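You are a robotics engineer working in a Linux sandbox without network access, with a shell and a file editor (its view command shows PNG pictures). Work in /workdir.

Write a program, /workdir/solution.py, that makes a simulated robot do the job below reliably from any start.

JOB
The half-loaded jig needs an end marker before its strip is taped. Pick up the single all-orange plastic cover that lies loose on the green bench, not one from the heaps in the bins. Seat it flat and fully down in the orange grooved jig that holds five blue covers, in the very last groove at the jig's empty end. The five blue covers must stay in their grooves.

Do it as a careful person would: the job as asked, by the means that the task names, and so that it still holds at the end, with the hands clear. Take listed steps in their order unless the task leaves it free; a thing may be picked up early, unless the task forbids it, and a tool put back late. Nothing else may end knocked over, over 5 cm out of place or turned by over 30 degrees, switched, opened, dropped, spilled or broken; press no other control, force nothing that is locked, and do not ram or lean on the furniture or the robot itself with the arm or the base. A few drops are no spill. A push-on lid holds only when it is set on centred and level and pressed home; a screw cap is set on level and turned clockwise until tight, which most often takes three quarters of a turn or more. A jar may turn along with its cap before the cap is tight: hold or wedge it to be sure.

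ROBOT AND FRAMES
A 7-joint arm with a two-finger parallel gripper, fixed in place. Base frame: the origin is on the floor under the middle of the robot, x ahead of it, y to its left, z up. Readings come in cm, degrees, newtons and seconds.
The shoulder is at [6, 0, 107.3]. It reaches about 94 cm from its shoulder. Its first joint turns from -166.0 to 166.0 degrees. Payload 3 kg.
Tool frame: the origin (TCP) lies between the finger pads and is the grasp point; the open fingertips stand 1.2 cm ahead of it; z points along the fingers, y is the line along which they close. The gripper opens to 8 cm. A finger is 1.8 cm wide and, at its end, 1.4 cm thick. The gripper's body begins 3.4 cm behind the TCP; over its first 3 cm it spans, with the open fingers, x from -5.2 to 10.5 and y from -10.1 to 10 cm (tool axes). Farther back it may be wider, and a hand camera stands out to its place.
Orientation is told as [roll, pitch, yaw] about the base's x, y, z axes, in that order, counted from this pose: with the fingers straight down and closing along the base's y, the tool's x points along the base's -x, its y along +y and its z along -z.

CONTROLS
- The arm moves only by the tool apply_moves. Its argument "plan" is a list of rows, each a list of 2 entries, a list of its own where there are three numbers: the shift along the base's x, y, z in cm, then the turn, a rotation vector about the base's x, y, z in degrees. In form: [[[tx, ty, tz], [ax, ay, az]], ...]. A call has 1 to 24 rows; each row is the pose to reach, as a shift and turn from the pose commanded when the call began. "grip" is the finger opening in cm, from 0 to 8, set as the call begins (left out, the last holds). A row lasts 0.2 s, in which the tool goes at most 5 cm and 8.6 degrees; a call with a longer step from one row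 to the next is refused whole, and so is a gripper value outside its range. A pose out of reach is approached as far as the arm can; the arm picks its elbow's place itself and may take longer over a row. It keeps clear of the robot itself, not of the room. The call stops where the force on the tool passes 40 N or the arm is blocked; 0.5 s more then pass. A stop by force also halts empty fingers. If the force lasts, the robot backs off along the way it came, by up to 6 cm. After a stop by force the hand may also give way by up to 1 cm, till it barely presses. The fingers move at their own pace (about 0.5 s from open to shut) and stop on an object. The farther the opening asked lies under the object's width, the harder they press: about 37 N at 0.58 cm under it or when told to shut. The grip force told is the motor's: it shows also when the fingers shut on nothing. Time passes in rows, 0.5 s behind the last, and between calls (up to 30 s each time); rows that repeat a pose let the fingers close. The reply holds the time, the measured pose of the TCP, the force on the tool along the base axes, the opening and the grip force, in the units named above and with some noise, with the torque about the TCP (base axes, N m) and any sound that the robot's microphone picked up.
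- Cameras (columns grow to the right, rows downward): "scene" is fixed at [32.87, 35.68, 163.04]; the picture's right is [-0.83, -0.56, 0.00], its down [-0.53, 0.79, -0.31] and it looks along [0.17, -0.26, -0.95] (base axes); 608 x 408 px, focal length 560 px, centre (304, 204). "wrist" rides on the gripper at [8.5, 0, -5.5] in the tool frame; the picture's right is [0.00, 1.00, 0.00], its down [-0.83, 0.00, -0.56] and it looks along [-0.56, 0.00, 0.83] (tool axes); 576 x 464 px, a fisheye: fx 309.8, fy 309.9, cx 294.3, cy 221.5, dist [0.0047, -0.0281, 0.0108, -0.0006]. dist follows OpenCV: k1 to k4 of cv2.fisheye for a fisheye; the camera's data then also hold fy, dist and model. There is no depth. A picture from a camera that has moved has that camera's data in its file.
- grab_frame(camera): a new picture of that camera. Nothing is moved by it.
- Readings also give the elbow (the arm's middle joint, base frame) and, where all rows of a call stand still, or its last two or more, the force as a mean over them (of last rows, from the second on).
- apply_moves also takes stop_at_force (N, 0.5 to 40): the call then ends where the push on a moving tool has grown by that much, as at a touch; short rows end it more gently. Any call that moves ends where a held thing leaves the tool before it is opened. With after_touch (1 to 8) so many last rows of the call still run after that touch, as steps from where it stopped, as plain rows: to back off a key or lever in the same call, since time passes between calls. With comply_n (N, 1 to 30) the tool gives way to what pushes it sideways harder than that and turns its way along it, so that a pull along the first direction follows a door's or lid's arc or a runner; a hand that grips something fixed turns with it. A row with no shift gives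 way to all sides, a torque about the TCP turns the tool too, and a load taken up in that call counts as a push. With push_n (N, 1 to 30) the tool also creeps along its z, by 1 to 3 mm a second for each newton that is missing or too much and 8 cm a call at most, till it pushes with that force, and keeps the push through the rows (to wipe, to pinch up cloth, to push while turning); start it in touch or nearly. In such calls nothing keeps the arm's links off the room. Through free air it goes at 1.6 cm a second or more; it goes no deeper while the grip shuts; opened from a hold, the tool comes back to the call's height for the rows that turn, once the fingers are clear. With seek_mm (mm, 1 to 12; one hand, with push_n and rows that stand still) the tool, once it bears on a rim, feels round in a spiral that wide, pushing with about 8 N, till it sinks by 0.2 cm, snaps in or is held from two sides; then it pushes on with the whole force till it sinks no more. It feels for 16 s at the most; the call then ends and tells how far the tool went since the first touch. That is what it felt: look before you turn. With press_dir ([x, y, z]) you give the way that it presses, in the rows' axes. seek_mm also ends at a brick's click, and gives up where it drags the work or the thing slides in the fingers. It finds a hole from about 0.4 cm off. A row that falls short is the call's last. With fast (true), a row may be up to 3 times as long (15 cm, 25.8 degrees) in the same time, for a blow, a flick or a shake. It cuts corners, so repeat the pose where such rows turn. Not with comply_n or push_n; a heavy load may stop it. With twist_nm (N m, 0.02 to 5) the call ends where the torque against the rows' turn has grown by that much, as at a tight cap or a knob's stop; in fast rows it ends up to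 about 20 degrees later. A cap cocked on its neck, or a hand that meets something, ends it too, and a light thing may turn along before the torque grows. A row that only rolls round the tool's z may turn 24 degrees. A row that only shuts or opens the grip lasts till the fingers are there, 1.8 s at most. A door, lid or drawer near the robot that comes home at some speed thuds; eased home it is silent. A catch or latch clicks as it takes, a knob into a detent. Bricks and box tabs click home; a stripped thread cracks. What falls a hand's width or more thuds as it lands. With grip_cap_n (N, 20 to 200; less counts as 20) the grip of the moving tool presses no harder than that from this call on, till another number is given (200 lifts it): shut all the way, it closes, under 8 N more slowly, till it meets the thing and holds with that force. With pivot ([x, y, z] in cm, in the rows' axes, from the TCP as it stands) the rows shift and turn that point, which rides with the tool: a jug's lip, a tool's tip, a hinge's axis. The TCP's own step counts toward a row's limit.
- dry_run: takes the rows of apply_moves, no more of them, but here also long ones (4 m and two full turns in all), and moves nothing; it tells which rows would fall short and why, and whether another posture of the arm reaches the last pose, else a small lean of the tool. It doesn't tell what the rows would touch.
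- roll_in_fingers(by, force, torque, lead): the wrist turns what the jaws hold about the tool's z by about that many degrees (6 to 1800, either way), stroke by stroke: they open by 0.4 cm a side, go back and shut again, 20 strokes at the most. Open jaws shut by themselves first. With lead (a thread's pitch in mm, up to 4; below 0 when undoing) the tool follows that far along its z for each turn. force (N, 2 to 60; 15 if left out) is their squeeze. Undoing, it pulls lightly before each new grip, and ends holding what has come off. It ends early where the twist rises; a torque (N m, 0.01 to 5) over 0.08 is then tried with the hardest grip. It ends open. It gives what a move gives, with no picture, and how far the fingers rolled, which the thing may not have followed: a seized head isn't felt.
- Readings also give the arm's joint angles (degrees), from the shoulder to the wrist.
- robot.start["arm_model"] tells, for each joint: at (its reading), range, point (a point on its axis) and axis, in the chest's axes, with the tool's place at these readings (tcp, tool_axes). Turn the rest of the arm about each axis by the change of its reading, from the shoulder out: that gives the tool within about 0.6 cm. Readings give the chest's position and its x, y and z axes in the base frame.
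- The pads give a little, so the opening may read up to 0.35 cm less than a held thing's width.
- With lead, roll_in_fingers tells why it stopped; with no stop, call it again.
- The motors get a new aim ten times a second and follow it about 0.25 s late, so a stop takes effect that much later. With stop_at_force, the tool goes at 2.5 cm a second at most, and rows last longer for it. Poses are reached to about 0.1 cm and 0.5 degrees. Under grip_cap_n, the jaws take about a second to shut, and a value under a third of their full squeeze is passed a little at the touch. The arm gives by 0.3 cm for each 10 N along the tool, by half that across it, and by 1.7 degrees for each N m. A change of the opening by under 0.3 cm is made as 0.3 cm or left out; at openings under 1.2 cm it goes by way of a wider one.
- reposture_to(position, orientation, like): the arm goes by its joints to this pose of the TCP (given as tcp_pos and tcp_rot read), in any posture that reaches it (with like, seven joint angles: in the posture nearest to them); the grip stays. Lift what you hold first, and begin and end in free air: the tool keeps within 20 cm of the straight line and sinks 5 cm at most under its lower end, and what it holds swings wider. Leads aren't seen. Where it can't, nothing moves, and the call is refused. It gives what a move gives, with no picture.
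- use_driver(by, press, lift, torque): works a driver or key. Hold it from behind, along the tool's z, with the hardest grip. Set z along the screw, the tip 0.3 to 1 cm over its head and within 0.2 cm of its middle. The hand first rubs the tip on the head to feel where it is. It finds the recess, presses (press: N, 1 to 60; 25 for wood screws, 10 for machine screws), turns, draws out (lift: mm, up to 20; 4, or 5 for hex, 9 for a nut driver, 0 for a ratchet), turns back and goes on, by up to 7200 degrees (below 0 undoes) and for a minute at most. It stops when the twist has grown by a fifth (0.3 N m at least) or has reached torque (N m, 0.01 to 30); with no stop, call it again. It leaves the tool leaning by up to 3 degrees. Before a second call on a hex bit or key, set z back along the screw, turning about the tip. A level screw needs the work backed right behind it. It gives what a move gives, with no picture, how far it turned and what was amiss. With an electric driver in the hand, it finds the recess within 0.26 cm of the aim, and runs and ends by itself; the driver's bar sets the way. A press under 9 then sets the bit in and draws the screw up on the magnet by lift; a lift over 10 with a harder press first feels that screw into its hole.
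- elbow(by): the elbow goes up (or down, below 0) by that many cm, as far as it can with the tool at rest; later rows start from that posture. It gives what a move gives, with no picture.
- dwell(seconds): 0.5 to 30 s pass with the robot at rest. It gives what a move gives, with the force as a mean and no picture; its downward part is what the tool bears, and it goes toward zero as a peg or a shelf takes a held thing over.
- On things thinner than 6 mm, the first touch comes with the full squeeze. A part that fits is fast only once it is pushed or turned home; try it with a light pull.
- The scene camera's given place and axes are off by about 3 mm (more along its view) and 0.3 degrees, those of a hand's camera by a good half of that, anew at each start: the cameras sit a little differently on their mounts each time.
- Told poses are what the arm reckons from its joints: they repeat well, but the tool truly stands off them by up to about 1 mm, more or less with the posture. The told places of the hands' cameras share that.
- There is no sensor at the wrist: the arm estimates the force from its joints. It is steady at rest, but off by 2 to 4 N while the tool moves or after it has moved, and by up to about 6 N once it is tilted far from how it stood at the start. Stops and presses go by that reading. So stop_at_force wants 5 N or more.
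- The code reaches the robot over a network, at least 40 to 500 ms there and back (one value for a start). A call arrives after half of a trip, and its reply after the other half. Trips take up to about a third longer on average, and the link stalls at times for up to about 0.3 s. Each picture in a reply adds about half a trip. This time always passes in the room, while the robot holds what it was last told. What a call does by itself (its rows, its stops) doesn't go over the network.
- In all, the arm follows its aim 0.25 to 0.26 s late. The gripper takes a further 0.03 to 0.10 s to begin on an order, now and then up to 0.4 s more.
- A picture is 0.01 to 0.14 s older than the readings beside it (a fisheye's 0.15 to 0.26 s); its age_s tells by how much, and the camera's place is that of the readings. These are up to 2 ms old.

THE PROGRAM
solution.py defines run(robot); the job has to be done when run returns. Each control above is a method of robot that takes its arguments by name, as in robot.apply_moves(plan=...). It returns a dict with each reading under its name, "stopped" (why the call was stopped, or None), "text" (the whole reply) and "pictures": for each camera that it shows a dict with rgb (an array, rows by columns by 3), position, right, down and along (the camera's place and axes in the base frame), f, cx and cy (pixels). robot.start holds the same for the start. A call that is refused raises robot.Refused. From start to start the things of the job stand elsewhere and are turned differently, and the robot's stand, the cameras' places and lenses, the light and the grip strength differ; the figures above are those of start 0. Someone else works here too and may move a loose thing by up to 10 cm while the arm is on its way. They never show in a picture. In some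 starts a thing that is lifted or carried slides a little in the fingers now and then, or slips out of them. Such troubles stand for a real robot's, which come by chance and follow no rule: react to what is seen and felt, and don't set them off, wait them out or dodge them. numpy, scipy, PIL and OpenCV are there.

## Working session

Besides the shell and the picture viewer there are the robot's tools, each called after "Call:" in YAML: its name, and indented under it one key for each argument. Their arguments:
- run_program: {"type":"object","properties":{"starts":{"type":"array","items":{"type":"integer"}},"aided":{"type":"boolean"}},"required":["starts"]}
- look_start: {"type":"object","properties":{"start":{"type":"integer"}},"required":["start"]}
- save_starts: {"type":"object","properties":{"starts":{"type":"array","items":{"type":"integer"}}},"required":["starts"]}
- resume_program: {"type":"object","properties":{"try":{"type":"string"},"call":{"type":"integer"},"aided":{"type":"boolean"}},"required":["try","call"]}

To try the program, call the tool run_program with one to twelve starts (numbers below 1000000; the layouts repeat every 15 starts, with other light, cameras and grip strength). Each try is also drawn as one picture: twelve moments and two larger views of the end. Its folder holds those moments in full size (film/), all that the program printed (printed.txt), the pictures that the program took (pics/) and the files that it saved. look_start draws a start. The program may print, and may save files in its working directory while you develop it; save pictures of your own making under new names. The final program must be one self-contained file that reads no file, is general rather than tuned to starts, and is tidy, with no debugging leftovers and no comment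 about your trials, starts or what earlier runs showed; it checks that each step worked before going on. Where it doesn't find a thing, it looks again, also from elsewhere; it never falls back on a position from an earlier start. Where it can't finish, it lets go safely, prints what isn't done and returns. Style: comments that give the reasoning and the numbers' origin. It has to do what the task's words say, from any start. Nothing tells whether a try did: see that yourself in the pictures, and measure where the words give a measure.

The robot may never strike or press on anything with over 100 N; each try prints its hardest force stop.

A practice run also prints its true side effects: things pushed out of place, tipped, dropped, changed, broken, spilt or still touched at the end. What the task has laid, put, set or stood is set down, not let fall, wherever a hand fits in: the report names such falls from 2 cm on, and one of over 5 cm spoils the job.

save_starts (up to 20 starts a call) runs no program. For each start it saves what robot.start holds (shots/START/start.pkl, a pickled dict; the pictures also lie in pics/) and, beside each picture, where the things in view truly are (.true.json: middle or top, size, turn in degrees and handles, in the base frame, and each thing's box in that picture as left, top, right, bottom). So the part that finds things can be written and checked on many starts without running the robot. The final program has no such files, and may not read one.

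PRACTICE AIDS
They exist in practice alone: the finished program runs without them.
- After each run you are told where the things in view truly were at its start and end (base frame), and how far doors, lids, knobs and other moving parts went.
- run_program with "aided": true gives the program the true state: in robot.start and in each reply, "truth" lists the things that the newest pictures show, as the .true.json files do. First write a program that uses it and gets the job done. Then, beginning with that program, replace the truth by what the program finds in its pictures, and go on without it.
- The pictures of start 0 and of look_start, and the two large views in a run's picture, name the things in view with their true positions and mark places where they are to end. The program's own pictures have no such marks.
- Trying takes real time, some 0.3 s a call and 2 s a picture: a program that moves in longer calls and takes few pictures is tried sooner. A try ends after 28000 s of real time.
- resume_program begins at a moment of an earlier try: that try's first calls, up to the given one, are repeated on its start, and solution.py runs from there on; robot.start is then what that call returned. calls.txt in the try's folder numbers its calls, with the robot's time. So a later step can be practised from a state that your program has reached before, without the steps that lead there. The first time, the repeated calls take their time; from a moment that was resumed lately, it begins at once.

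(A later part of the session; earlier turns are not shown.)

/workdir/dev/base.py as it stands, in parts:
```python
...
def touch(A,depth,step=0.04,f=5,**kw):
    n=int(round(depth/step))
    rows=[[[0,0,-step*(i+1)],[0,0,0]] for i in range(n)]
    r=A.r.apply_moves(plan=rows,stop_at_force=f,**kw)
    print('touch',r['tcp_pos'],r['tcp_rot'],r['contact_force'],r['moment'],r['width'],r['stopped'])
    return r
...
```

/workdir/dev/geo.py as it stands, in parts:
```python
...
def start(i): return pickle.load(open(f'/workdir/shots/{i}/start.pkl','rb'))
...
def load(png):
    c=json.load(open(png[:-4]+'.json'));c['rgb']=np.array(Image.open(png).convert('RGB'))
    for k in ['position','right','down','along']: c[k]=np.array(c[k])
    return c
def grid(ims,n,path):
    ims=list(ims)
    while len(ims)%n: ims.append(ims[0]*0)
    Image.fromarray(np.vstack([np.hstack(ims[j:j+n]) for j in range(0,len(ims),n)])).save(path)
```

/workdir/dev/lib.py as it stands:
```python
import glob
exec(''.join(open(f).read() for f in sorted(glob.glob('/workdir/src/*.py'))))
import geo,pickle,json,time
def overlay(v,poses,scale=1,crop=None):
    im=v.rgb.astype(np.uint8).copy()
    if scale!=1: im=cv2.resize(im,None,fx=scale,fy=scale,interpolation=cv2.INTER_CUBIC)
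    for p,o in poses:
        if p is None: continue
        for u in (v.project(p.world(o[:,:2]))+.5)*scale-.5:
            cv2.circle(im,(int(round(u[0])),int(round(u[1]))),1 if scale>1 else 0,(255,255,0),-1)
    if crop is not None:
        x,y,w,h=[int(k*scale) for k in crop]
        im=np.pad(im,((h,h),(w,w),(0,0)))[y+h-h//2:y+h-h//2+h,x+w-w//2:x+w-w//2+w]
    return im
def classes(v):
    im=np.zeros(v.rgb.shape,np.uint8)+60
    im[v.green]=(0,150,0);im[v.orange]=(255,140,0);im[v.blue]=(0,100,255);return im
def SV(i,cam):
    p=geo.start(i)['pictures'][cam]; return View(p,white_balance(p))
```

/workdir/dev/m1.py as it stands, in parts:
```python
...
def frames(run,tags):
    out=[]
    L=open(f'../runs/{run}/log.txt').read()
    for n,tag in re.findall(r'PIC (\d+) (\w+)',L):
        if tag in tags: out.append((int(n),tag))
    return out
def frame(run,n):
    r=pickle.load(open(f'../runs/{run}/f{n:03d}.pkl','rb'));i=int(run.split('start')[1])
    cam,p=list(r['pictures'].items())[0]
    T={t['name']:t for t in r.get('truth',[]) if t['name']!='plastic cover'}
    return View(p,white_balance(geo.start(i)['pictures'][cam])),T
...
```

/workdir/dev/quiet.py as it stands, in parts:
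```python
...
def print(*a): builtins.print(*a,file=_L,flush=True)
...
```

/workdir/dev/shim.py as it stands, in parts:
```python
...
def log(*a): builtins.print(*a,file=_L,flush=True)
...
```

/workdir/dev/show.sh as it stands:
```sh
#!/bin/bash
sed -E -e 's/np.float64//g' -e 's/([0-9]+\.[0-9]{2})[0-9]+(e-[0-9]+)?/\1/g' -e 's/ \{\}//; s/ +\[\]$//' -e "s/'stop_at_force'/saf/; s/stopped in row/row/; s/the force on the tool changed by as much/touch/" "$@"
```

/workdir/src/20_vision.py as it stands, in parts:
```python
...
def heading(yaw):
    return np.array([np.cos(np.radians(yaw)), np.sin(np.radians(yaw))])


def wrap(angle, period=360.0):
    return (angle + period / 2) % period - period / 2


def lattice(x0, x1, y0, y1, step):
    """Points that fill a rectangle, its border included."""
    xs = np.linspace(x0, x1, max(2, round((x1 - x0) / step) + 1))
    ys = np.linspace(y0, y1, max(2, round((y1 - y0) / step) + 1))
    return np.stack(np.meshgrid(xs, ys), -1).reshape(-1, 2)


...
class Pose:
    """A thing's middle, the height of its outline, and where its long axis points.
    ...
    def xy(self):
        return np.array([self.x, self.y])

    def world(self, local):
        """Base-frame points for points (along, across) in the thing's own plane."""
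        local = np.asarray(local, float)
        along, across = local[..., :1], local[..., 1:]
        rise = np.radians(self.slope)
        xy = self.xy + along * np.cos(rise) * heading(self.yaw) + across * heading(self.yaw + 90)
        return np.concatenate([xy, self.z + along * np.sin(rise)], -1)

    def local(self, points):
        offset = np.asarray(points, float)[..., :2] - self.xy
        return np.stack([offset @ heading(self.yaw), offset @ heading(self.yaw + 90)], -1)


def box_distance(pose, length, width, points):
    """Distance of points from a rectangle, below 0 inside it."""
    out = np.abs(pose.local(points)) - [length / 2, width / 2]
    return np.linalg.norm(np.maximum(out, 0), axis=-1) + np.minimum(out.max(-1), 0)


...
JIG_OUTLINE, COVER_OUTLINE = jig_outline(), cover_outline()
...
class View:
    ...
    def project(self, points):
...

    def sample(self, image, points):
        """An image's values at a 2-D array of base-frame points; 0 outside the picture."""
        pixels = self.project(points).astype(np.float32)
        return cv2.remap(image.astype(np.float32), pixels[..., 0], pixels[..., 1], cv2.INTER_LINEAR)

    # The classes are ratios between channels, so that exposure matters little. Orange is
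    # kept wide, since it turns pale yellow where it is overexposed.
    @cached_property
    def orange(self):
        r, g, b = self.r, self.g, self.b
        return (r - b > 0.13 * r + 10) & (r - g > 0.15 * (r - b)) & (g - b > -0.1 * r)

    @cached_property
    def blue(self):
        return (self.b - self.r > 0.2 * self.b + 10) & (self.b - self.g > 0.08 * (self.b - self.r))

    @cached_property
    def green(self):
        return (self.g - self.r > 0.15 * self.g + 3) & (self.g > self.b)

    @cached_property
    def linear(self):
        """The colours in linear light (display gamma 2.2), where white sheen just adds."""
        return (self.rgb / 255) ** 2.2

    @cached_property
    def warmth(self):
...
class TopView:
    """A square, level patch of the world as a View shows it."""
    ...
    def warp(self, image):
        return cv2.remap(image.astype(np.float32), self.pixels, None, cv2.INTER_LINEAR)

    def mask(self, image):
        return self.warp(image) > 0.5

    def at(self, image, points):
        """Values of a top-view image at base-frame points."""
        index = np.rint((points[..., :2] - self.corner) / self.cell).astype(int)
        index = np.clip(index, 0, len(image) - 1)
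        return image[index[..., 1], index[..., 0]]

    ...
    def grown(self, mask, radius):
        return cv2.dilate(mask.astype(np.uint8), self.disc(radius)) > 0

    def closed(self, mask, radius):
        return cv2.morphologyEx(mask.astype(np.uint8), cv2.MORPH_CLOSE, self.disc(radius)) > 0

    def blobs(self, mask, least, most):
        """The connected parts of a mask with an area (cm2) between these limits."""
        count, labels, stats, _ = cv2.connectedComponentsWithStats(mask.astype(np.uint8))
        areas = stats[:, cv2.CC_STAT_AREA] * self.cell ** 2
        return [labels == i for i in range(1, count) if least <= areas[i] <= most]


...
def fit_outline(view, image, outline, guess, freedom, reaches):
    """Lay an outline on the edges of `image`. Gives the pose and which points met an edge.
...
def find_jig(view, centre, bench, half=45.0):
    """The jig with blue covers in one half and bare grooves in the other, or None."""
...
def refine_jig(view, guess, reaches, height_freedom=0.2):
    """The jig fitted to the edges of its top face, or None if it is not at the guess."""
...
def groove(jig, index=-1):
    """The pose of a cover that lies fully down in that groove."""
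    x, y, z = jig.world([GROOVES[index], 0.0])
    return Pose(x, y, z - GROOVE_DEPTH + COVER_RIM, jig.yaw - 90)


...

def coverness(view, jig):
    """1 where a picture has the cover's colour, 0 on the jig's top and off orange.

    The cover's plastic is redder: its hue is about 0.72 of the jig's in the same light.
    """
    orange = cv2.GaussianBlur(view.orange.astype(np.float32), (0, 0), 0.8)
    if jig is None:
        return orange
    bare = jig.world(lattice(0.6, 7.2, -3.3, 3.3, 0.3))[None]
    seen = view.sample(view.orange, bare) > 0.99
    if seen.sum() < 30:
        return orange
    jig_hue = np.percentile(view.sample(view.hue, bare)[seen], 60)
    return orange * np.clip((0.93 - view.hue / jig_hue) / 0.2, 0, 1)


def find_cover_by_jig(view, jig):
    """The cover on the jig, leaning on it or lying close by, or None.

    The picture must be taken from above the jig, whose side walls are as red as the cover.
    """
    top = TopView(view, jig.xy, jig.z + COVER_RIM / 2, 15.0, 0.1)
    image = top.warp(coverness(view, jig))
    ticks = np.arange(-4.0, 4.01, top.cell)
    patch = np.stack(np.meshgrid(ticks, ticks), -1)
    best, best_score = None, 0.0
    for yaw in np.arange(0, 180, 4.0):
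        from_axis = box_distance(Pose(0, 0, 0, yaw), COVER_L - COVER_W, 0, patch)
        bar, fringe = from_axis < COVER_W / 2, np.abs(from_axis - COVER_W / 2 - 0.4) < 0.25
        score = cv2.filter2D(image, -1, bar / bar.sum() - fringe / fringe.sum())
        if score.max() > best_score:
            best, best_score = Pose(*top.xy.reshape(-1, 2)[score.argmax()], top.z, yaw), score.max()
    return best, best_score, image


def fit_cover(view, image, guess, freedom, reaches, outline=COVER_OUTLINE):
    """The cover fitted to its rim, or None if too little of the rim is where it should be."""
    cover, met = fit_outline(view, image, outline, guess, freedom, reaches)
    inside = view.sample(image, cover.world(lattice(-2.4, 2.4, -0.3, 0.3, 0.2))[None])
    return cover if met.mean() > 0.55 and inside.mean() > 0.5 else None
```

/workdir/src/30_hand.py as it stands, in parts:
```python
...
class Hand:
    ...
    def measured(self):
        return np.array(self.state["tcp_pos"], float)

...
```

View /workdir/dev/o.png

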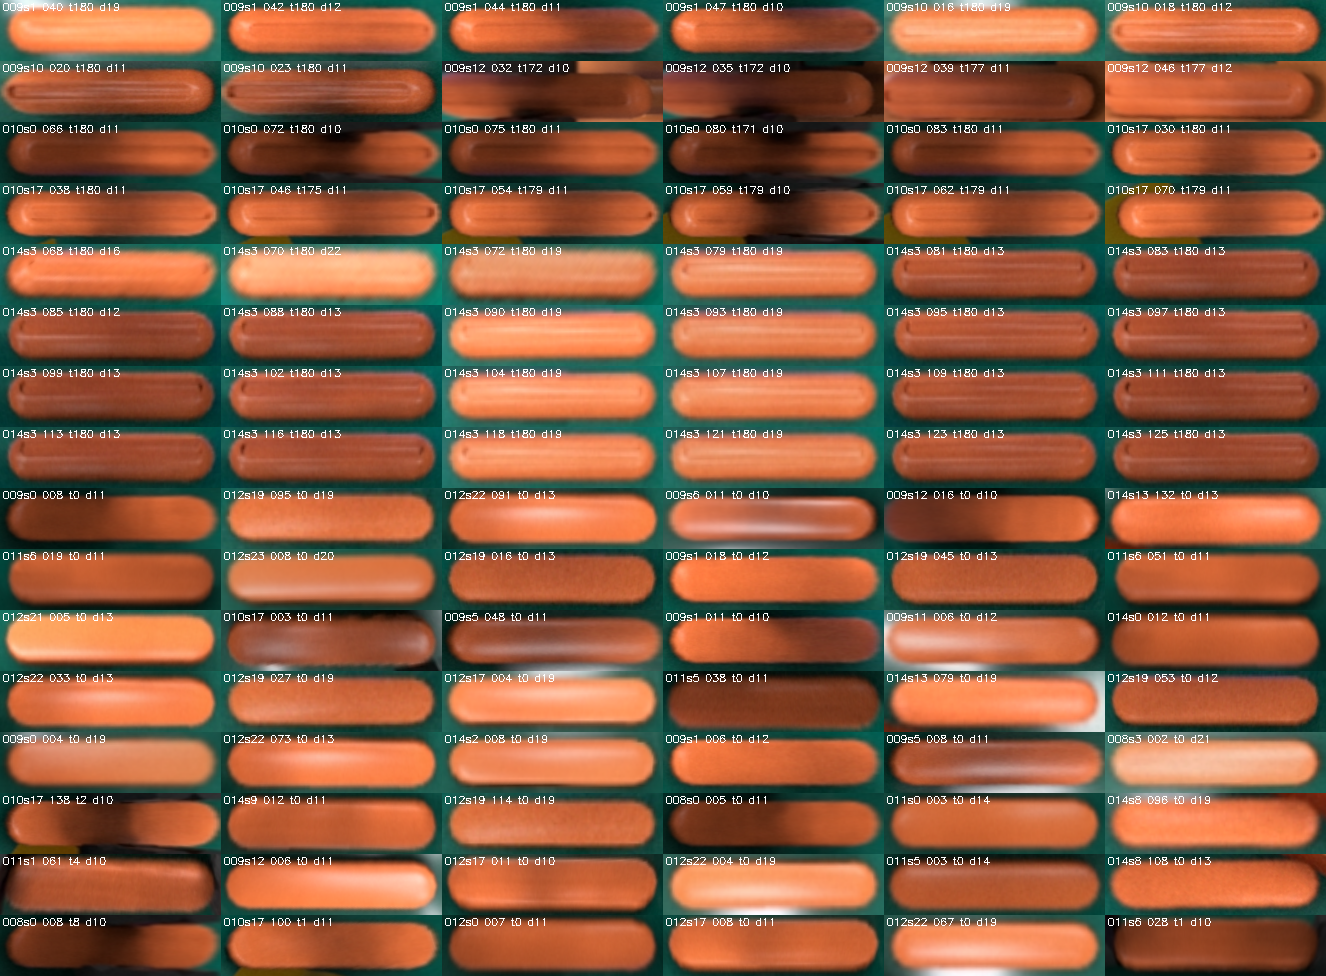

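```bash
cd /workdir/dev; python - <<'E'
from lib import *
from scipy.ndimage import gaussian_filter1d as gf
rows=[r for r in pickle.load(open('faces.pkl','rb')) if r[3]<14.5 and not r[4]]
def feat(rgb,mode):
    x=np.log(rgb[:,37:184]+5)
    if mode[0]=='r': x=x[...,0]
    elif mode[0]=='g': x=x[...,1]
    else: x=x[...,0]-.5*x[...,2]
    prof=x.mean(1)
    d=gf(prof,mode[1],order=mode[2])[30-mode[3]:31+mode[3]]
    return np.sqrt((d**2).mean())*1e3
for mode in [(c,s,o,w) for c in 'rgm' for s in (1,1.5) for o in (2,3) for w in (8,11)]:
    up=np.array([feat(r[5],mode) for r in rows if r[2]<90]);dn=np.array([feat(r[5],mode) for r in rows if r[2]>90])
    t=np.percentile(dn,5)
    print(mode,len(up),len(dn),'up',np.percentile(up,[50,90,99,100]).round(2),'dn',np.percentile(dn,[0,10,50]).round(2),'FP@95',(up>t).mean().round(3))
E
```

```text
('r', 1, 2, 8) 298 38 up [0.83 1.56 3.45 4.51] dn [3.45 3.97 5.91] FP@95 0.003
('r', 1, 2, 11) 298 38 up [0.9  1.8  3.88 4.04] dn [3.5  4.2  6.19] FP@95 0.003
('r', 1, 3, 8) 298 38 up [0.53 1.12 2.   2.51] dn [2.52 3.08 5.09] FP@95 0.0
('r', 1, 3, 11) 298 38 up [0.63 1.23 1.81 2.38] dn [2.26 3.09 4.81] FP@95 0.0
('r', 1.5, 2, 8) 298 38 up [0.77 1.34 3.04 4.22] dn [2.58 2.97 4.18] FP@95 0.023
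('r', 1.5, 2, 11) 298 38 up [0.85 1.49 3.68 3.86] dn [2.84 3.19 4.58] FP@95 0.04
('r', 1.5, 3, 8) 298 38 up [0.29 0.63 1.14 1.26] dn [1.77 2.04 3.  ] FP@95 0.0
('r', 1.5, 3, 11) 298 38 up [0.37 0.76 1.18 1.45] dn [1.59 2.02 2.9 ] FP@95 0.0
('g', 1, 2, 8) 298 38 up [1.44 3.96 7.17 7.59] dn [ 6.58  7.54 10.5 ] FP@95 0.02
('g', 1, 2, 11) 298 38 up [1.55 3.99 8.12 8.97] dn [ 7.01  8.35 11.15] FP@95 0.01
('g', 1, 3, 8) 298 38 up [1.03 2.02 3.28 4.12] dn [5.82 6.4  9.17] FP@95 0.0
('g', 1, 3, 11) 298 38 up [1.24 2.29 3.39 4.38] dn [5.29 6.07 8.85] FP@95 0.0
('g', 1.5, 2, 8) 298 38 up [1.08 3.77 6.59 7.02] dn [4.14 5.22 7.72] FP@95 0.044
('g', 1.5, 2, 11) 298 38 up [1.15 3.69 7.91 8.72] dn [4.79 6.25 8.29] FP@95 0.057
('g', 1.5, 3, 8) 298 38 up [0.58 1.14 2.16 2.2 ] dn [3.13 3.96 5.45] FP@95 0.0
('g', 1.5, 3, 11) 298 38 up [0.71 1.63 2.47 2.86] dn [3.34 3.78 5.18] FP@95 0.0
('m', 1, 2, 8) 298 38 up [1.02 1.9  3.17 3.36] dn [2.31 2.48 4.26] FP@95 0.06
('m', 1, 2, 11) 298 38 up [1.06 2.44 3.11 3.33] dn [2.34 3.04 4.12] FP@95 0.06
('m', 1, 3, 8) 298 38 up [0.55 0.86 1.22 1.52] dn [1.28 1.94 3.24] FP@95 0.0
('m', 1, 3, 11) 298 38 up [0.66 1.1  1.44 1.76] dn [1.25 1.76 3.11] FP@95 0.003
('m', 1.5, 2, 8) 298 38 up [0.97 1.83 2.96 3.13] dn [1.91 2.16 3.14] FP@95 0.074
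('m', 1.5, 2, 11) 298 38 up [1.   2.32 3.02 3.2 ] dn [1.82 2.58 3.38] FP@95 0.087
('m', 1.5, 3, 8) 298 38 up [0.29 0.55 0.77 0.9 ] dn [0.69 0.91 2.  ] FP@95 0.01
('m', 1.5, 3, 11) 298 38 up [0.41 0.79 1.19 1.45] dn [0.73 0.93 1.9 ] FP@95 0.104
```

```bash
cd /workdir; grep -h PRESS runs/012_*/log.txt runs/011_*/log.txt| bash dev/show.sh | tr '\n' ';'; grep -h "left the tool\|held thing" runs/*/log.txt | bash dev/show.sh | cut -c1-220; python - <<'E'
import pickle,numpy as np
for i in range(15):
    s=pickle.load(open(f'/workdir/shots/{i}/start.pkl','rb'));print(i,s['tcp_pos'],s['tcp_rot'],s['chest position'],end=' | ')
print(s['arm_model'])
E
```

```text
   PRESS 1.48 0.23;   PRESS 1.64 0.20;   PRESS 1.62 0.23;   PRESS 1.60 0.23;   PRESS 1.56 0.25;   PRESS 1.61 0.21;   PRESS 1.62 0.21;   PRESS 1.58 0.23;  [185] t=219 [47.74, 33.28, 81.18] [0.1, -0.1, 10.1] F [0.0, -0.3, -0.4] w 0.0 29.2 row 4: the held thing left the tool; the commande
  [37] t=56 [40.08, 63.56, 80.84] [0.2, -0.1, 3.9] F [-1.0, -0.6, -0.5] w 0.0 20.3 row 4: the held thing left the tool; the commande
  [112] t=140 [55.34, 24.27, 81.25] [0.0, -0.1, 104.3] F [0.3, -0.6, -1.0] w 0.0 25.6 row 9: the held thing left the tool; the commande
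  [14] t=25 [18.48, 68.01, 81.23] [-0.2, -0.1, 145.6] F [-0.3, -0.6, -0.7] w 1.05 0.0 row 16: the held thing left the tool; the command
  [18] t=26 [10.78, 67.23, 79.48] [0.1, 0.1, 146.7] F [-1.0, -1.1, 1.0] w 0.38 35.8 row 10: the held thing left the tool; the command
0 [43.75, 9.46, 102.57] [0.0, 0.0, 0.0] [-0.0, -0.01, 107.32] | 1 [18.59, 51.18, 98.87] [0.0, 0.0, 0.0] [0.0, -0.0, 107.32] | 2 [0.36, 43.62, 107.11] [0.0, 0.0, 0.0] [-0.0, 0.01, 107.33] | 3 [12.7, 42.05, 108.47] [0.0, 0.0, 0.0] [-0.0, 0.02, 107.32] | 4 [38.65, 20.77, 105.58] [0.0, 0.0, 0.0] [0.01, 0.01, 107.31] | 5 [-7.51, 40.35, 99.67] [0.0, 0.0, 0.0] [0.01, -0.02, 107.32] | 6 [41.87, 18.06, 109.14] [0.0, 0.0, 0.0] [0.01, -0.0, 107.31] | 7 [35.43, 36.95, 105.03] [0.1, -0.1, 0.0] [0.01, 0.0, 107.31] | 8 [39.14, 40.03, 104.81] [0.0, 0.0, 0.0] [0.01, -0.01, 107.32] | 9 [6.42, 52.43, 104.29] [0.0, 0.0, 0.1] [0.0, -0.0, 107.29] | 10 [34.05, 44.43, 105.14] [0.0, 0.0, 0.0] [-0.01, 0.01, 107.3] | 11 [-3.25, 43.71, 102.46] [0.0, 0.0, -0.1] [-0.01, -0.01, 107.29] | 12 [18.47, 34.35, 108.6] [0.0, 0.1, -0.1] [0.0, -0.01, 107.31] | 13 [9.27, 49.1, 102.22] [0.0, 0.0, 0.0] [-0.0, 0.01, 107.29] | 14 [22.0, 47.98, 101.57] [0.0, 0.0, 0.0] [-0.01, -0.01, 107.3] | {'at': [70.15, -3.31, 1.41, 131.16, 0.06, 52.19, 71.47], 'range': [[-164.0, 164.0], [-99.0, 99.0], [-164.0, 164.0], [6.0, 174.0], [-164.0, 164.0], [-33.0, 179.0], [-209.0, 119.0]], 'point': [[6.0, 0.0, 0.0], [6.0, 0.0, 0.0], [5.38, -1.72, 31.55], [7.99, 6.1, 32.02], [19.2, 39.66, 14.98], [19.2, 39.66, 14.98], [22.0, 47.99, 4.27]], 'axis': [[0.0, 0.0, 1.0], [-0.9406, 0.3396, 0.0], [-0.0196, -0.0543, 0.9983], [-0.9486, 0.3164, -0.0014], [0.2506, 0.7488, -0.6136], [-0.9484, 0.317, -0.0006], [0.0003, -0.0008, -1.0]], 'slides': [False, False, False, False, False, False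, False], 'tcp': [22.0, 47.98, -5.73], 'tool_axes': [[-1.0, -0.0008, -0.0003], [-0.0008, 1.0, -0.0008], [0.0003, -0.0008, -1.0]]}
```

```bash
cd /workdir; cp src/40_job.py dev/draft_job.py; cat > src/10_head.py <<'E'
"""Seat the loose orange cover in the last groove of the half-loaded jig.

The jig and the cover are found by colour and size in top views made from the camera
pictures. The cover is taken by its two ends, since a pinch across its boat-shaped
width rolls it over, and is carried low. Over the jig, cover and groove are measured in
one and the same wrist picture, so that the camera's mounting error cancels. Heights
that matter are felt by a light touch. Whatever goes amiss, the cover is sought anew
and the next step is chosen from how it lies.

Units: cm, degrees, newtons. A yaw is a turn about the base's z.
"""
from dataclasses import dataclass, replace
from functools import cached_property

import cv2
import numpy as np
from scipy.ndimage import gaussian_filter1d
from scipy.optimize import least_squares
from scipy.spatial.transform import Rotation

# The parts and the workplace, as measured.
BENCH_Z = 76.0          # nominal; refined from the jig's apparent size and by touch
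COVER_L, COVER_W, COVER_H = 6.2, 1.3, 0.5
COVER_RIM = 0.38        # flat on top and boat-shaped below: widest this far above its keel
JIG_L, JIG_W, JIG_H = 16.8, 7.2, 1.6
GROOVE_DEPTH, PITCH = 0.3, 1.48
GROOVES = (np.arange(10) - 4.5) * PITCH   # along the jig, from the blue end to the empty one
BLUE_COUNT = 5
BIN_H = 7.5

# The hand, from its data sheet.
TIP = 1.2               # the fingertips stand this far ahead of the TCP
FINGER_W, FINGER_T = 1.8, 1.4
SHOULDER = np.array([6.0, 0.0])
REACH = 79.0            # of the 94 cm, what is left at bench height with the fingers down


E
python - <<'E'
s=open('src/20_vision.py').read()
a=s.index('def find_cover_by_jig');b=s.index('def fit_cover(view')
s=s[:a]+'''def find_cover_by_jig(view, jig):
    """The cover on the jig, leaning on it or lying close beside it, or None.

    The camera must be low and over the jig: the hand's shade then keeps the two oranges
    from bleaching, and the jig's side walls, as red as the cover, are hidden.
    """
    top = TopView(view, jig.xy, jig.z + COVER_RIM / 2, 14.0, 0.1)
    image = top.warp(coverness(view, jig))
    image[box_distance(jig, JIG_L, JIG_W, top.xy) > 5.5] = 0
    patch = lattice(-4, 4, -4, 4, top.cell).reshape(81, 81, 2)
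    best, best_score = None, 0.4   # thin red fringes, as round the blue covers, reach about 0.2
    for yaw in np.arange(0, 180, 3.0):
        outside = box_distance(Pose(0, 0, 0, yaw), COVER_L - COVER_W, 0, patch) - COVER_W / 2
        bar, fringe = outside < 0, (outside > 0.15) & (outside < 0.65)
        score = cv2.filter2D(image, -1, bar / bar.sum() - fringe / fringe.sum())
        if score.max() > best_score:
            best, best_score = Pose(*top.xy.reshape(-1, 2)[score.argmax()], top.z, yaw), score.max()
    if best is None or box_distance(jig, JIG_L, JIG_W, best.xy) < 0:
        return best
    # With its middle off the jig, an end that is not over the jig is down on the bench.
    ends = best.world([[-2.5, 0], [2.5, 0]])
    down = box_distance(jig, JIG_L, JIG_W, ends) > 0
    eye = view.position
    ends[down] = eye + (ends[down] - eye) * (jig.z - JIG_H + COVER_RIM - eye[2]) / (top.z - eye[2])
    dx, dy, dz = ends[1] - ends[0]
    return Pose(*ends.mean(0), np.degrees(np.arctan2(dy, dx)), np.degrees(np.arctan2(dz, np.hypot(dx, dy))))


'''+s[b:]
s=s.replace('''def fit_cover(view, image, guess, freedom, reaches, outline=COVER_OUTLINE):
    """The cover fitted to its rim, or None if too little of the rim is where it should be."""
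    cover, met = fit_outline(view, image, outline, guess, freedom, reaches)
''','''def fit_cover(view, guess, freedom):
    """The cover fitted to its rim against the bench, or None if it is not at the guess."""
    image = cv2.GaussianBlur(view.orange.astype(np.float32), (0, 0), 0.8)
    cover, met = fit_outline(view, image, COVER_OUTLINE, guess, freedom, (1.0, 0.5, 0.3, 0.2))
''')
a=s.index('def coverness');b=s.index('def find_cover_by_jig')
s=s[:a]+'''def coverness(view, jig):
    """1 where a picture has the cover's colour, 0 on the jig's top and off orange.

    The cover's plastic is redder: its hue is about 0.72 of the jig's in the same light.
    """
    bare = jig.world(lattice(0.6, 7.2, -3.3, 3.3, 0.3))[None]
    seen = view.sample(view.orange, bare) > 0.99
    if seen.sum() < 30:
        return np.zeros_like(view.r)
    jig_hue = np.percentile(view.sample(view.hue, bare)[seen], 60)
    return view.orange * np.clip((0.93 - view.hue / jig_hue) / 0.2, 0, 1)


'''+s[b:]
s=s.rstrip('\n')+'''


def shows_keel(view, cover):
    """Whether a close picture shows the fine lines that run along the cover's underside."""
    along, across = np.arange(-2.2, 2.2, 0.03), np.arange(-0.9, 0.91, 0.03)
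    points = cover.world(np.stack(np.meshgrid(along, across), -1))
    profile = np.log(view.sample(view.rgb[..., 1], points) + 5).mean(1)
    # The third derivative passes lines and drops the face's broad glints. It comes to
    # 0.002 at most on the face and to 0.003 or more on the underside.
    lines = gaussian_filter1d(profile, 1.5, order=3)[np.abs(across) < 0.25]
    return np.sqrt(np.mean(lines ** 2)) > 0.0027


def blue_covers_in_place(view, jig):
    """How many of the first grooves show a blue cover from end to end."""
    strip = lattice(-2.6, 2.6, -0.35, 0.35, 0.1)
    count = 0
    for index in range(BLUE_COUNT):
        points = groove(jig, index).world(strip)[None]
        # Glints whiten parts of the film, so the test is for no orange and some blue.
        count += view.sample(view.orange, points).mean() < 0.15 and view.sample(view.blue, points).mean() > 0.3
    return count


'''
open('src/20_vision.py','w').write(s)
E
cat > src/25_room.py <<'E'
# ---------------------------------------------------------------- room for the hand

# The hand from below as a cross of discs, (along, across) its yaw: the body lies across
# (10.1 cm each way), the camera (10.5) and the box opposite (5.2) along.
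BODY_RADIUS = 2.2
BODY = np.vstack([lattice(0, 0, -8.0, 8.0, 2.0), lattice(-8.6, 3.3, 0, 0, 2.0)])
FINGER_RADIUS = np.hypot(FINGER_W, FINGER_T) / 2


class Site:
    """What stands in the hand's way: the bins for its body, the jig for its fingers."""

    def __init__(self, jig):
        self.jig = jig
        self.centre = jig.xy
        self.rims = False

    def update(self, scene, wrist, fingertips):
        """Take in two pictures of one moment, the wrist's from well above the bins.

        Blue is mapped at the height of a bin's rim. What is really lower falls elsewhere
        in each picture, and so is wiped out by the other one.
        """
        bench = self.jig.z - JIG_H
        far, near = (TopView(view, self.centre, bench + BIN_H, 45.0, 0.3) for view in (scene, wrist))
        rows, columns = np.indices(wrist.r.shape)
        # The wrist camera sees freely above the fingers and within 55 degrees of its axis.
        field = ((rows < wrist.project(fingertips)[1] - 10)
                 & (np.hypot(columns - wrist.cam["cx"], rows - wrist.cam["cy"]) < 0.95 * wrist.cam["f"]))
        seen = far.mask(scene.bin_blue) | near.mask(wrist.bin_blue & wrist.lit_blue)
        empty = far.mask(scene.green) | near.mask(field) & ~near.grown(near.mask(wrist.blue), 0.3)
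        empty |= box_distance(self.jig, JIG_L + 5, JIG_W + 5, near.xy) < 0   # its blue covers
        self.rims = (self.rims | seen) & ~empty
        solid = np.any(near.blobs(near.closed(self.rims, 0.6), 6.0, np.inf) + [np.zeros_like(seen)], axis=0)
        self.grid = near
        self.from_rim = cv2.distanceTransform((~solid).astype(np.uint8), cv2.DIST_L2, 5) * near.cell
        floor = TopView(wrist, self.centre, bench, 45.0, 0.3)
        self.bare = floor.mask(wrist.green) | TopView(scene, self.centre, bench, 45.0, 0.3).mask(scene.green)

    def rim_distance(self, points):
        return self.grid.at(self.from_rim, points)

    def blue_distance(self, points):
        middle = Pose(*self.jig.world([GROOVES[BLUE_COUNT // 2], 0]), self.jig.yaw)
        return box_distance(middle, BLUE_COUNT * PITCH, COVER_L, points)

    def jig_distance(self, points):
        return box_distance(self.jig, JIG_L, JIG_W, points)

    def on_jig(self, cover):
        return self.jig_distance(cover.xy) < 0

    def finger_room(self, hand, opening, on_jig):
        """Gap between the fingers and the jig, or the blue covers if they work on its top."""
        offset = (opening + FINGER_T) / 2
        fingers = hand.world([[0, -offset], [0, offset]])
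        return (self.blue_distance(fingers) if on_jig else self.jig_distance(fingers)).min() - FINGER_RADIUS

    def room(self, hand, opening, on_jig):
        """The least gap that the lowered hand has in this pose, its reach counted as a wall."""
        outward = (hand.xy - SHOULDER) / np.linalg.norm(hand.xy - SHOULDER)
        # A lean (slope) takes the wrist, 21 cm above the TCP, away from the camera's side.
        reach = REACH - 21 * np.sin(np.radians(hand.slope)) * heading(hand.yaw) @ outward
        return min(self.rim_distance(hand.world(BODY)).min() - BODY_RADIUS,
                   self.finger_room(hand, opening, on_jig),
                   reach - np.linalg.norm(hand.xy - SHOULDER))

    def is_open_place(self, cover, on_jig):
        """Whether the cover could lie there well clear of other things."""
        if on_jig:
            along, across = self.jig.local(cover.xy)
            outline = cover.world(COVER_OUTLINE[:, :2])
            return along < GROOVES[-1] and abs(across) < 1.6 and self.blue_distance(outline).min() > 0.5
        return self.grid.at(self.bare, cover.world(lattice(-5.5, 5.5, -2.0, 2.0, 1.0))).mean() > 0.95

    def way_point(self, start, goal):
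        """The corner of the shortest carry that stays off the bins and the blue covers."""
        corners = (start + goal) / 2 + lattice(-16, 16, -16, 16, 1.0)[:, None]
        share = np.linspace(0, 1, 20)[:, None]
        cost = 0
        for end in (start, goal):
            points = corners + share * (end - corners)
            # At the rim's height the open fingers span 5.5 cm each way.
            too_near = 30 * np.maximum(6.3 - self.rim_distance(points), 0)
            too_near += 3 * np.maximum(COVER_L / 2 - self.blue_distance(points), 0)
            cost += np.linalg.norm(corners[:, 0] - end, axis=1) * (1 + too_near.mean(1))
        return corners[cost.argmin(), 0]


E
python - <<'E'
s=open('/workdir/src/20_vision.py').read()
s=s.replace('''    @cached_property
    def green(self):''','''    @cached_property
    def bin_blue(self):
        """The bins' blue has less green in it than the covers' film."""
        return self.blue & (self.g - self.r < 0.55 * (self.b - self.r))

    @cached_property
    def lit_blue(self):
        """Bright enough for a bin's rim; its walls, which seem wider from above, are darker."""
        return self.b > 0.8 * np.percentile(self.b[self.bin_blue], 70) if self.bin_blue.any() else self.blue

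    @cached_property
    def green(self):''')
open('/workdir/src/20_vision.py','w').write(s)
E
cd dev; cat > m4.py <<'E'
from m1 import *
ims=[]
for run in ['014_start0','014_start2','014_start3','014_start8','014_start9','014_start13']:
    i=int(run.split('start')[1]);s=SV(i,'scene');n=frames(run,['over'])[0][0];w,T=frame(run,n)
    r=pickle.load(open(f'../runs/{run}/f{n:03d}.pkl','rb'))
    jig=find_jig(w,w.position[:2],76)
    S=Site(jig);S.update(s,w,jig.world([4,0])*[1,1,0]+[0,0,99.8])
    im=np.zeros(S.from_rim.shape+(3,),np.uint8);im[S.bare]=(0,80,0);im[S.from_rim==0]=(60,60,255)
    im[S.jig_distance(S.grid.xy)<0]=(200,100,0)
    im=cv2.resize(im,None,fx=2,fy=2,interpolation=0)
    px=lambda p:tuple(np.rint((p[:2]-S.grid.corner)/.15).astype(int).tolist())
    J1=Pose(24.6,64.3,0,145.5)
    for p in jig.world(J1.local(np.array([[13.8,79.6],[32.5,76.3]]))): cv2.circle(im,px(p),3,(255,255,0),-1)
    h=Pose(*groove(jig).xy,0,jig.yaw)
    for p in h.world(BODY): cv2.circle(im,px(p),int(2.2/.15),(255,255,255),1)
    st=jig.world([[-12,-10],[-10,-18],[-5,-8],[-18,-2],[-8,8],[2,-7]][len(ims)])[:2];go=jig.world([7.66,0])[:2];wp=S.way_point(st,go)
    cv2.line(im,px(st),px(wp),(255,0,0));cv2.line(im,px(go),px(wp),(255,0,0))
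    print(run,S.room(h,7,True),blue_covers_in_place(w,jig))
    ims.append(im[::-1].copy())
geo.grid(ims,3,'o.png')
for run in ['014_start0','014_start2','014_start3','014_start8','014_start9','014_start13']:
    i=int(run.split('start')[1])
    for n,tag in frames(run,['jiglow']):
        w,T=frame(run,n);j=T.get('grooved jig number 2');c=T.get('filmless cover')
        g=Pose(*j['centre'][:2],77.6,100.5 if i==0 else 145.5);jig=refine_jig(w,g,(1.0,.6,.3)) or print('nojig') or g
        p=find_cover_by_jig(w,jig)
        print(run,n,p and c and (np.round(p.xy-c['centre'][:2],2),round(wrap(p.yaw-c['yaw'],180)),round(p.z,1),round(p.slope)),c and (c['tilt'],c['foot_top_z'],g.local(c['centre']).round(1)))
E
python m4.py
```

```text
014_start0 0.7399998 5
014_start2 0.25906992 5
014_start3 0.31814003 5
014_start8 0.07720995 5
014_start9 0.79999995 5
014_start13 0.6772101 5
014_start0 24 (array([-0.03, -0.  ]), -1, np.float64(77.8), 0) (0, [77.3, 77.8], array([ 5.2, -0. ]))
014_start0 63 (array([-0.07,  0.19]), 0, np.float64(77.7), 0) (0, [77.6, 78.1], array([ 2.8, -2.5]))
014_start0 87 (array([-0.16,  0.08]), 1, np.float64(77.8), 0) (0, [77.6, 78.1], array([ 1.2, -3.3]))
014_start0 111 (array([-0.14,  0.19]), 1, np.float64(77.7), 0) (0, [77.6, 78.1], array([ 2.4, -2.5]))
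014_start0 135 (array([-0.1 ,  0.08]), 0, np.float64(77.7), 0) (0, [77.6, 78.1], array([ 1.5, -2.4]))
014_start0 159 (array([ 0.5 , -0.22]), 27, np.float64(77.7), 0) (37, [75.7, 79.3], array([ 8.1, -1. ]))
014_start2 24 (array([ 0.01, -0.06]), -1, np.float64(77.8), 0) (0, [77.3, 77.8], array([5.2, 0. ]))
014_start2 48 (array([-0.27, -1.24]), -8, np.float64(77.8), 0) (27, [75.8, 79.1], array([ 1.9, -4.4]))
014_start3 24 (array([ 0.26, -0.07]), -2, np.float64(77.7), 0) (0, [77.3, 77.8], array([ 5.3, -0.1]))
014_start3 48 (array([ 0.11, -0.1 ]), -2, np.float64(77.8), 0) (11, [77.3, 78.3], array([ 2.6, -0.3]))
014_start3 72 None (180, [76.0, 76.5], array([ 8.7, -6.5]))
014_start8 31 (array([-0.01,  0.01]), -1, np.float64(77.8), 0) (0, [77.3, 77.8], array([5.2, 0. ]))
014_start8 55 (array([ 0.06, -0.68]), -3, np.float64(77.1), -13) (0, [76.0, 76.5], array([ 0.9, -5.3]))
014_start9 24 (array([-0.1 , -0.17]), 1, np.float64(77.8), 0) (0, [77.3, 77.8], array([ 5.2, -0. ]))
014_start9 48 (array([ 0.2 , -1.05]), -20, np.float64(77.8), 0) (26, [75.8, 78.6], array([8.7, 0. ]))
014_start13 24 (array([-0.07,  0.12]), 0, np.float64(77.9), 0) (0, [77.6, 78.1], array([4.4, 0.6]))
014_start13 48 (array([-0.06,  0.09]), 1, np.float64(77.9), 0) (0, [77.6, 78.1], array([ 2.3, -3.2]))
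014_start13 72 (array([ 0.23, -6.4 ]), -76, np.float64(77.9), 0) (0, [76.0, 76.5], array([ 4.1, -5.3]))
```

View /workdir/dev/o.png

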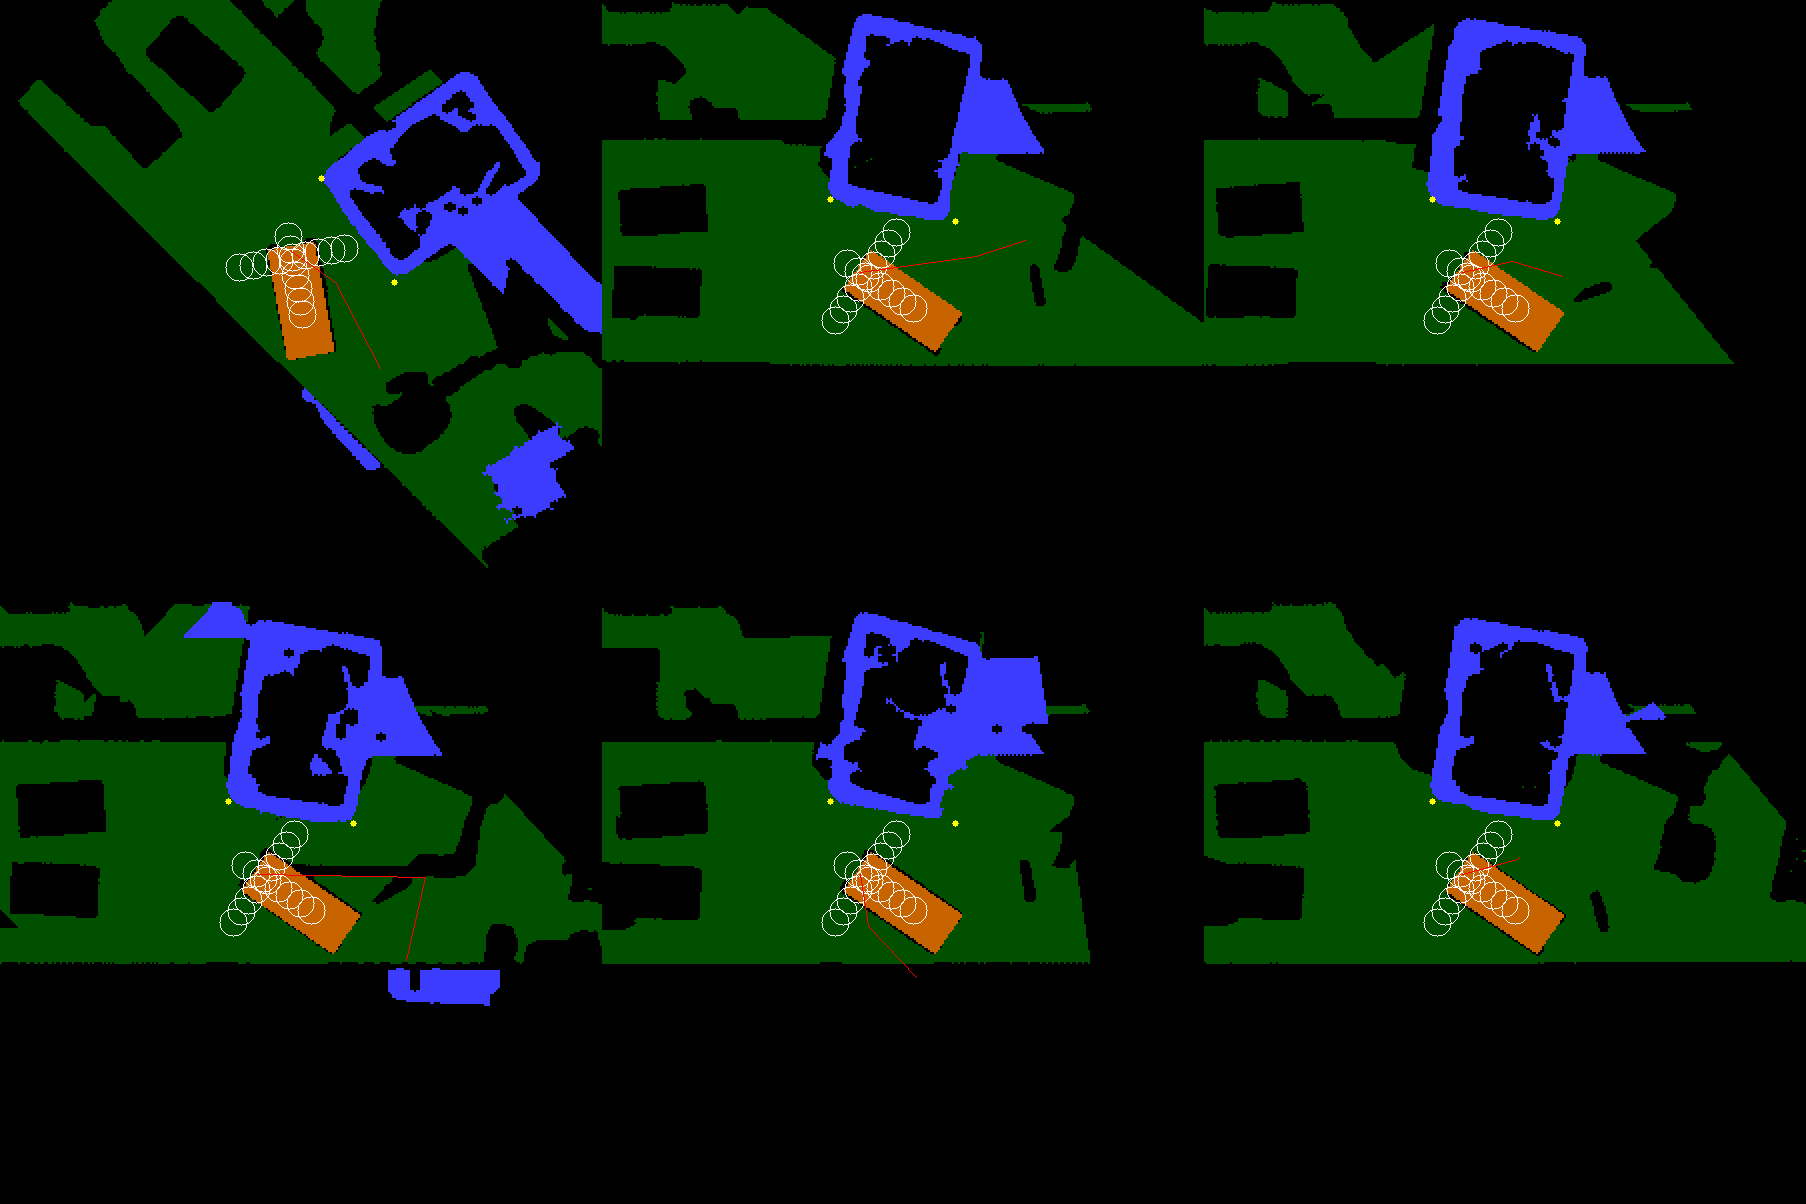

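```bash
cd /workdir; python - <<'E'
s=open('src/20_vision.py').read()
a=s.index('def find_cover_by_jig');b=s.index('def fit_cover(view')
s=s[:a]+'''def find_cover_by_jig(views, jig):
    """The cover on the jig, leaning on it or lying close beside it, or None.

    The cameras must be low and over the jig: the hand's shade then keeps the two oranges
    from bleaching, and the jig's side walls, as red as the cover, are hidden.
    """
    images = [cv2.GaussianBlur(coverness(view, jig), (0, 0), 2.0) for view in views]
    patch = lattice(-4, 4, -4, 4, 0.1).reshape(81, 81, 2)

    def template(yaw):
        """Weights that average over the cover and take off the mean of a fringe round it."""
        outside = box_distance(Pose(0, 0, 0, yaw), COVER_L - COVER_W, 0, patch) - COVER_W / 2
        bar, fringe = outside < 0, (outside > 0.05) & (outside < 0.55)
        return bar / bar.sum() - fringe / fringe.sum()

    # First as if it lay flat on the jig.
    best, best_score = None, 0.3   # thin red seams, as round the blue covers, stay under 0.2
    for view, image in zip(views, images):
        top = TopView(view, jig.xy, jig.z + COVER_RIM / 2, 14.0, 0.1)
        near_jig = top.warp(image) * (box_distance(jig, JIG_L, JIG_W, top.xy) < 5.5)
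        for yaw in np.arange(0, 180, 5.0):
            score = cv2.filter2D(near_jig, -1, template(yaw))
            if score.max() > best_score:
                best, best_score = (*top.xy.reshape(-1, 2)[score.argmax()], top.z, yaw, 0.0), score.max()
    if best is None:
        return None

    # Then in space, where the parallax between the views gives its height and slope.
    weights = template(0)

    def misfit(values):
        points = Pose(*values).world(patch[weights != 0])[None]
        return -sum(view.sample(image, points)[0] @ weights[weights != 0] for view, image in zip(views, images))

    simplex = best + np.vstack([np.zeros(5), np.diag([0.5, 0.5, -0.7, 10, 15])])
    return Pose(*minimize(misfit, best, method="Nelder-Mead", options={"initial_simplex": simplex}).x)


'''+s[b:]
open('src/20_vision.py','w').write(s)
E
sed -i 's/import least_squares/import least_squares, minimize/' src/10_head.py
cd dev; cat > m5.py <<'E'
from m1 import *
for run in ['014_start0','014_start2','014_start3','014_start8','014_start9','014_start13']:
    i=int(run.split('start')[1])
    for n,tag in frames(run,['jiglow']):
        w,T=frame(run,n);w2,_=frame(run,n-2);j=T.get('grooved jig number 2');c=T.get('filmless cover')
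        g=Pose(*j['centre'][:2],77.6,100.5 if i==0 else 145.5);jig=refine_jig(w,g,(1.0,.6,.3)) or print('nojig') or g
        t=time.time();p=find_cover_by_jig([w,w2],jig)
        print(run,n,p and c and (np.round(p.xy-c['centre'][:2],2),round(wrap(p.yaw-c['yaw'],180)),'z %.1f'%(p.z-jig.z+77.6),round(p.slope)),c and (c['tilt'],c['centre'][2],g.local(c['centre']).round(1)),round(time.time()-t,1))
E
python m5.py
```

```text
014_start0 24 (array([-0.06, -0.29]), -1, 'z 78.2', 2) (0, 77.6, array([ 5.2, -0. ])) 0.5
014_start0 63 (array([-0.07, -0.38]), 7, 'z 78.7', -11) (0, 77.8, array([ 2.8, -2.5])) 0.4
014_start0 87 (array([-0.12, -0.24]), 7, 'z 78.4', 12) (0, 77.8, array([ 1.2, -3.3])) 0.5
014_start0 111 (array([-0.01, -0.31]), 8, 'z 78.5', 12) (0, 77.8, array([ 2.4, -2.5])) 0.5
014_start0 135 (array([-0.11, -0.26]), 4, 'z 78.7', -8) (0, 77.8, array([ 1.5, -2.4])) 0.4
014_start0 159 (array([0.95, 0.36]), 53, 'z 77.6', -29) (37, 77.5, array([ 8.1, -1. ])) 0.4
014_start2 24 (array([ 0.28, -0.2 ]), -1, 'z 78.2', 1) (0, 77.6, array([5.2, 0. ])) 0.4
014_start2 48 (array([ 0.11, -0.45]), 1, 'z 78.4', -27) (27, 77.4, array([ 1.9, -4.4])) 0.4
014_start3 24 (array([ 0.89, -0.9 ]), -15, 'z 79.0', 15) (0, 77.6, array([ 5.3, -0.1])) 0.4
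014_start3 48 (array([ 1.4 , -0.56]), 18, 'z 80.0', -30) (11, 77.8, array([ 2.6, -0.3])) 0.4
014_start3 72 None (180, 76.2, array([ 8.7, -6.5])) 0.3
014_start8 31 (array([ 0.22, -0.16]), 1, 'z 78.2', -1) (0, 77.6, array([5.2, 0. ])) 0.4
014_start8 55 (array([-0.19, -0.15]), -1, 'z 76.9', -9) (0, 76.2, array([ 0.9, -5.3])) 0.5
014_start9 24 (array([ 0.17, -0.34]), -2, 'z 78.3', 3) (0, 77.6, array([ 5.2, -0. ])) 0.5
014_start9 48 (array([-0.14, -0.23]), 4, 'z 77.3', -21) (26, 77.2, array([8.7, 0. ])) 0.4
014_start13 24 (array([ 0.73, -0.4 ]), 0, 'z 79.2', -7) (0, 77.9, array([4.4, 0.6])) 0.4
014_start13 48 (array([-0.09, -3.53]), 18, 'z 77.7', 0) (0, 77.8, array([ 2.3, -3.2])) 0.4
014_start13 72 (array([ 0.2 , -6.35]), -75, 'z 77.7', 1) (0, 76.2, array([ 4.1, -5.3])) 0.4
```

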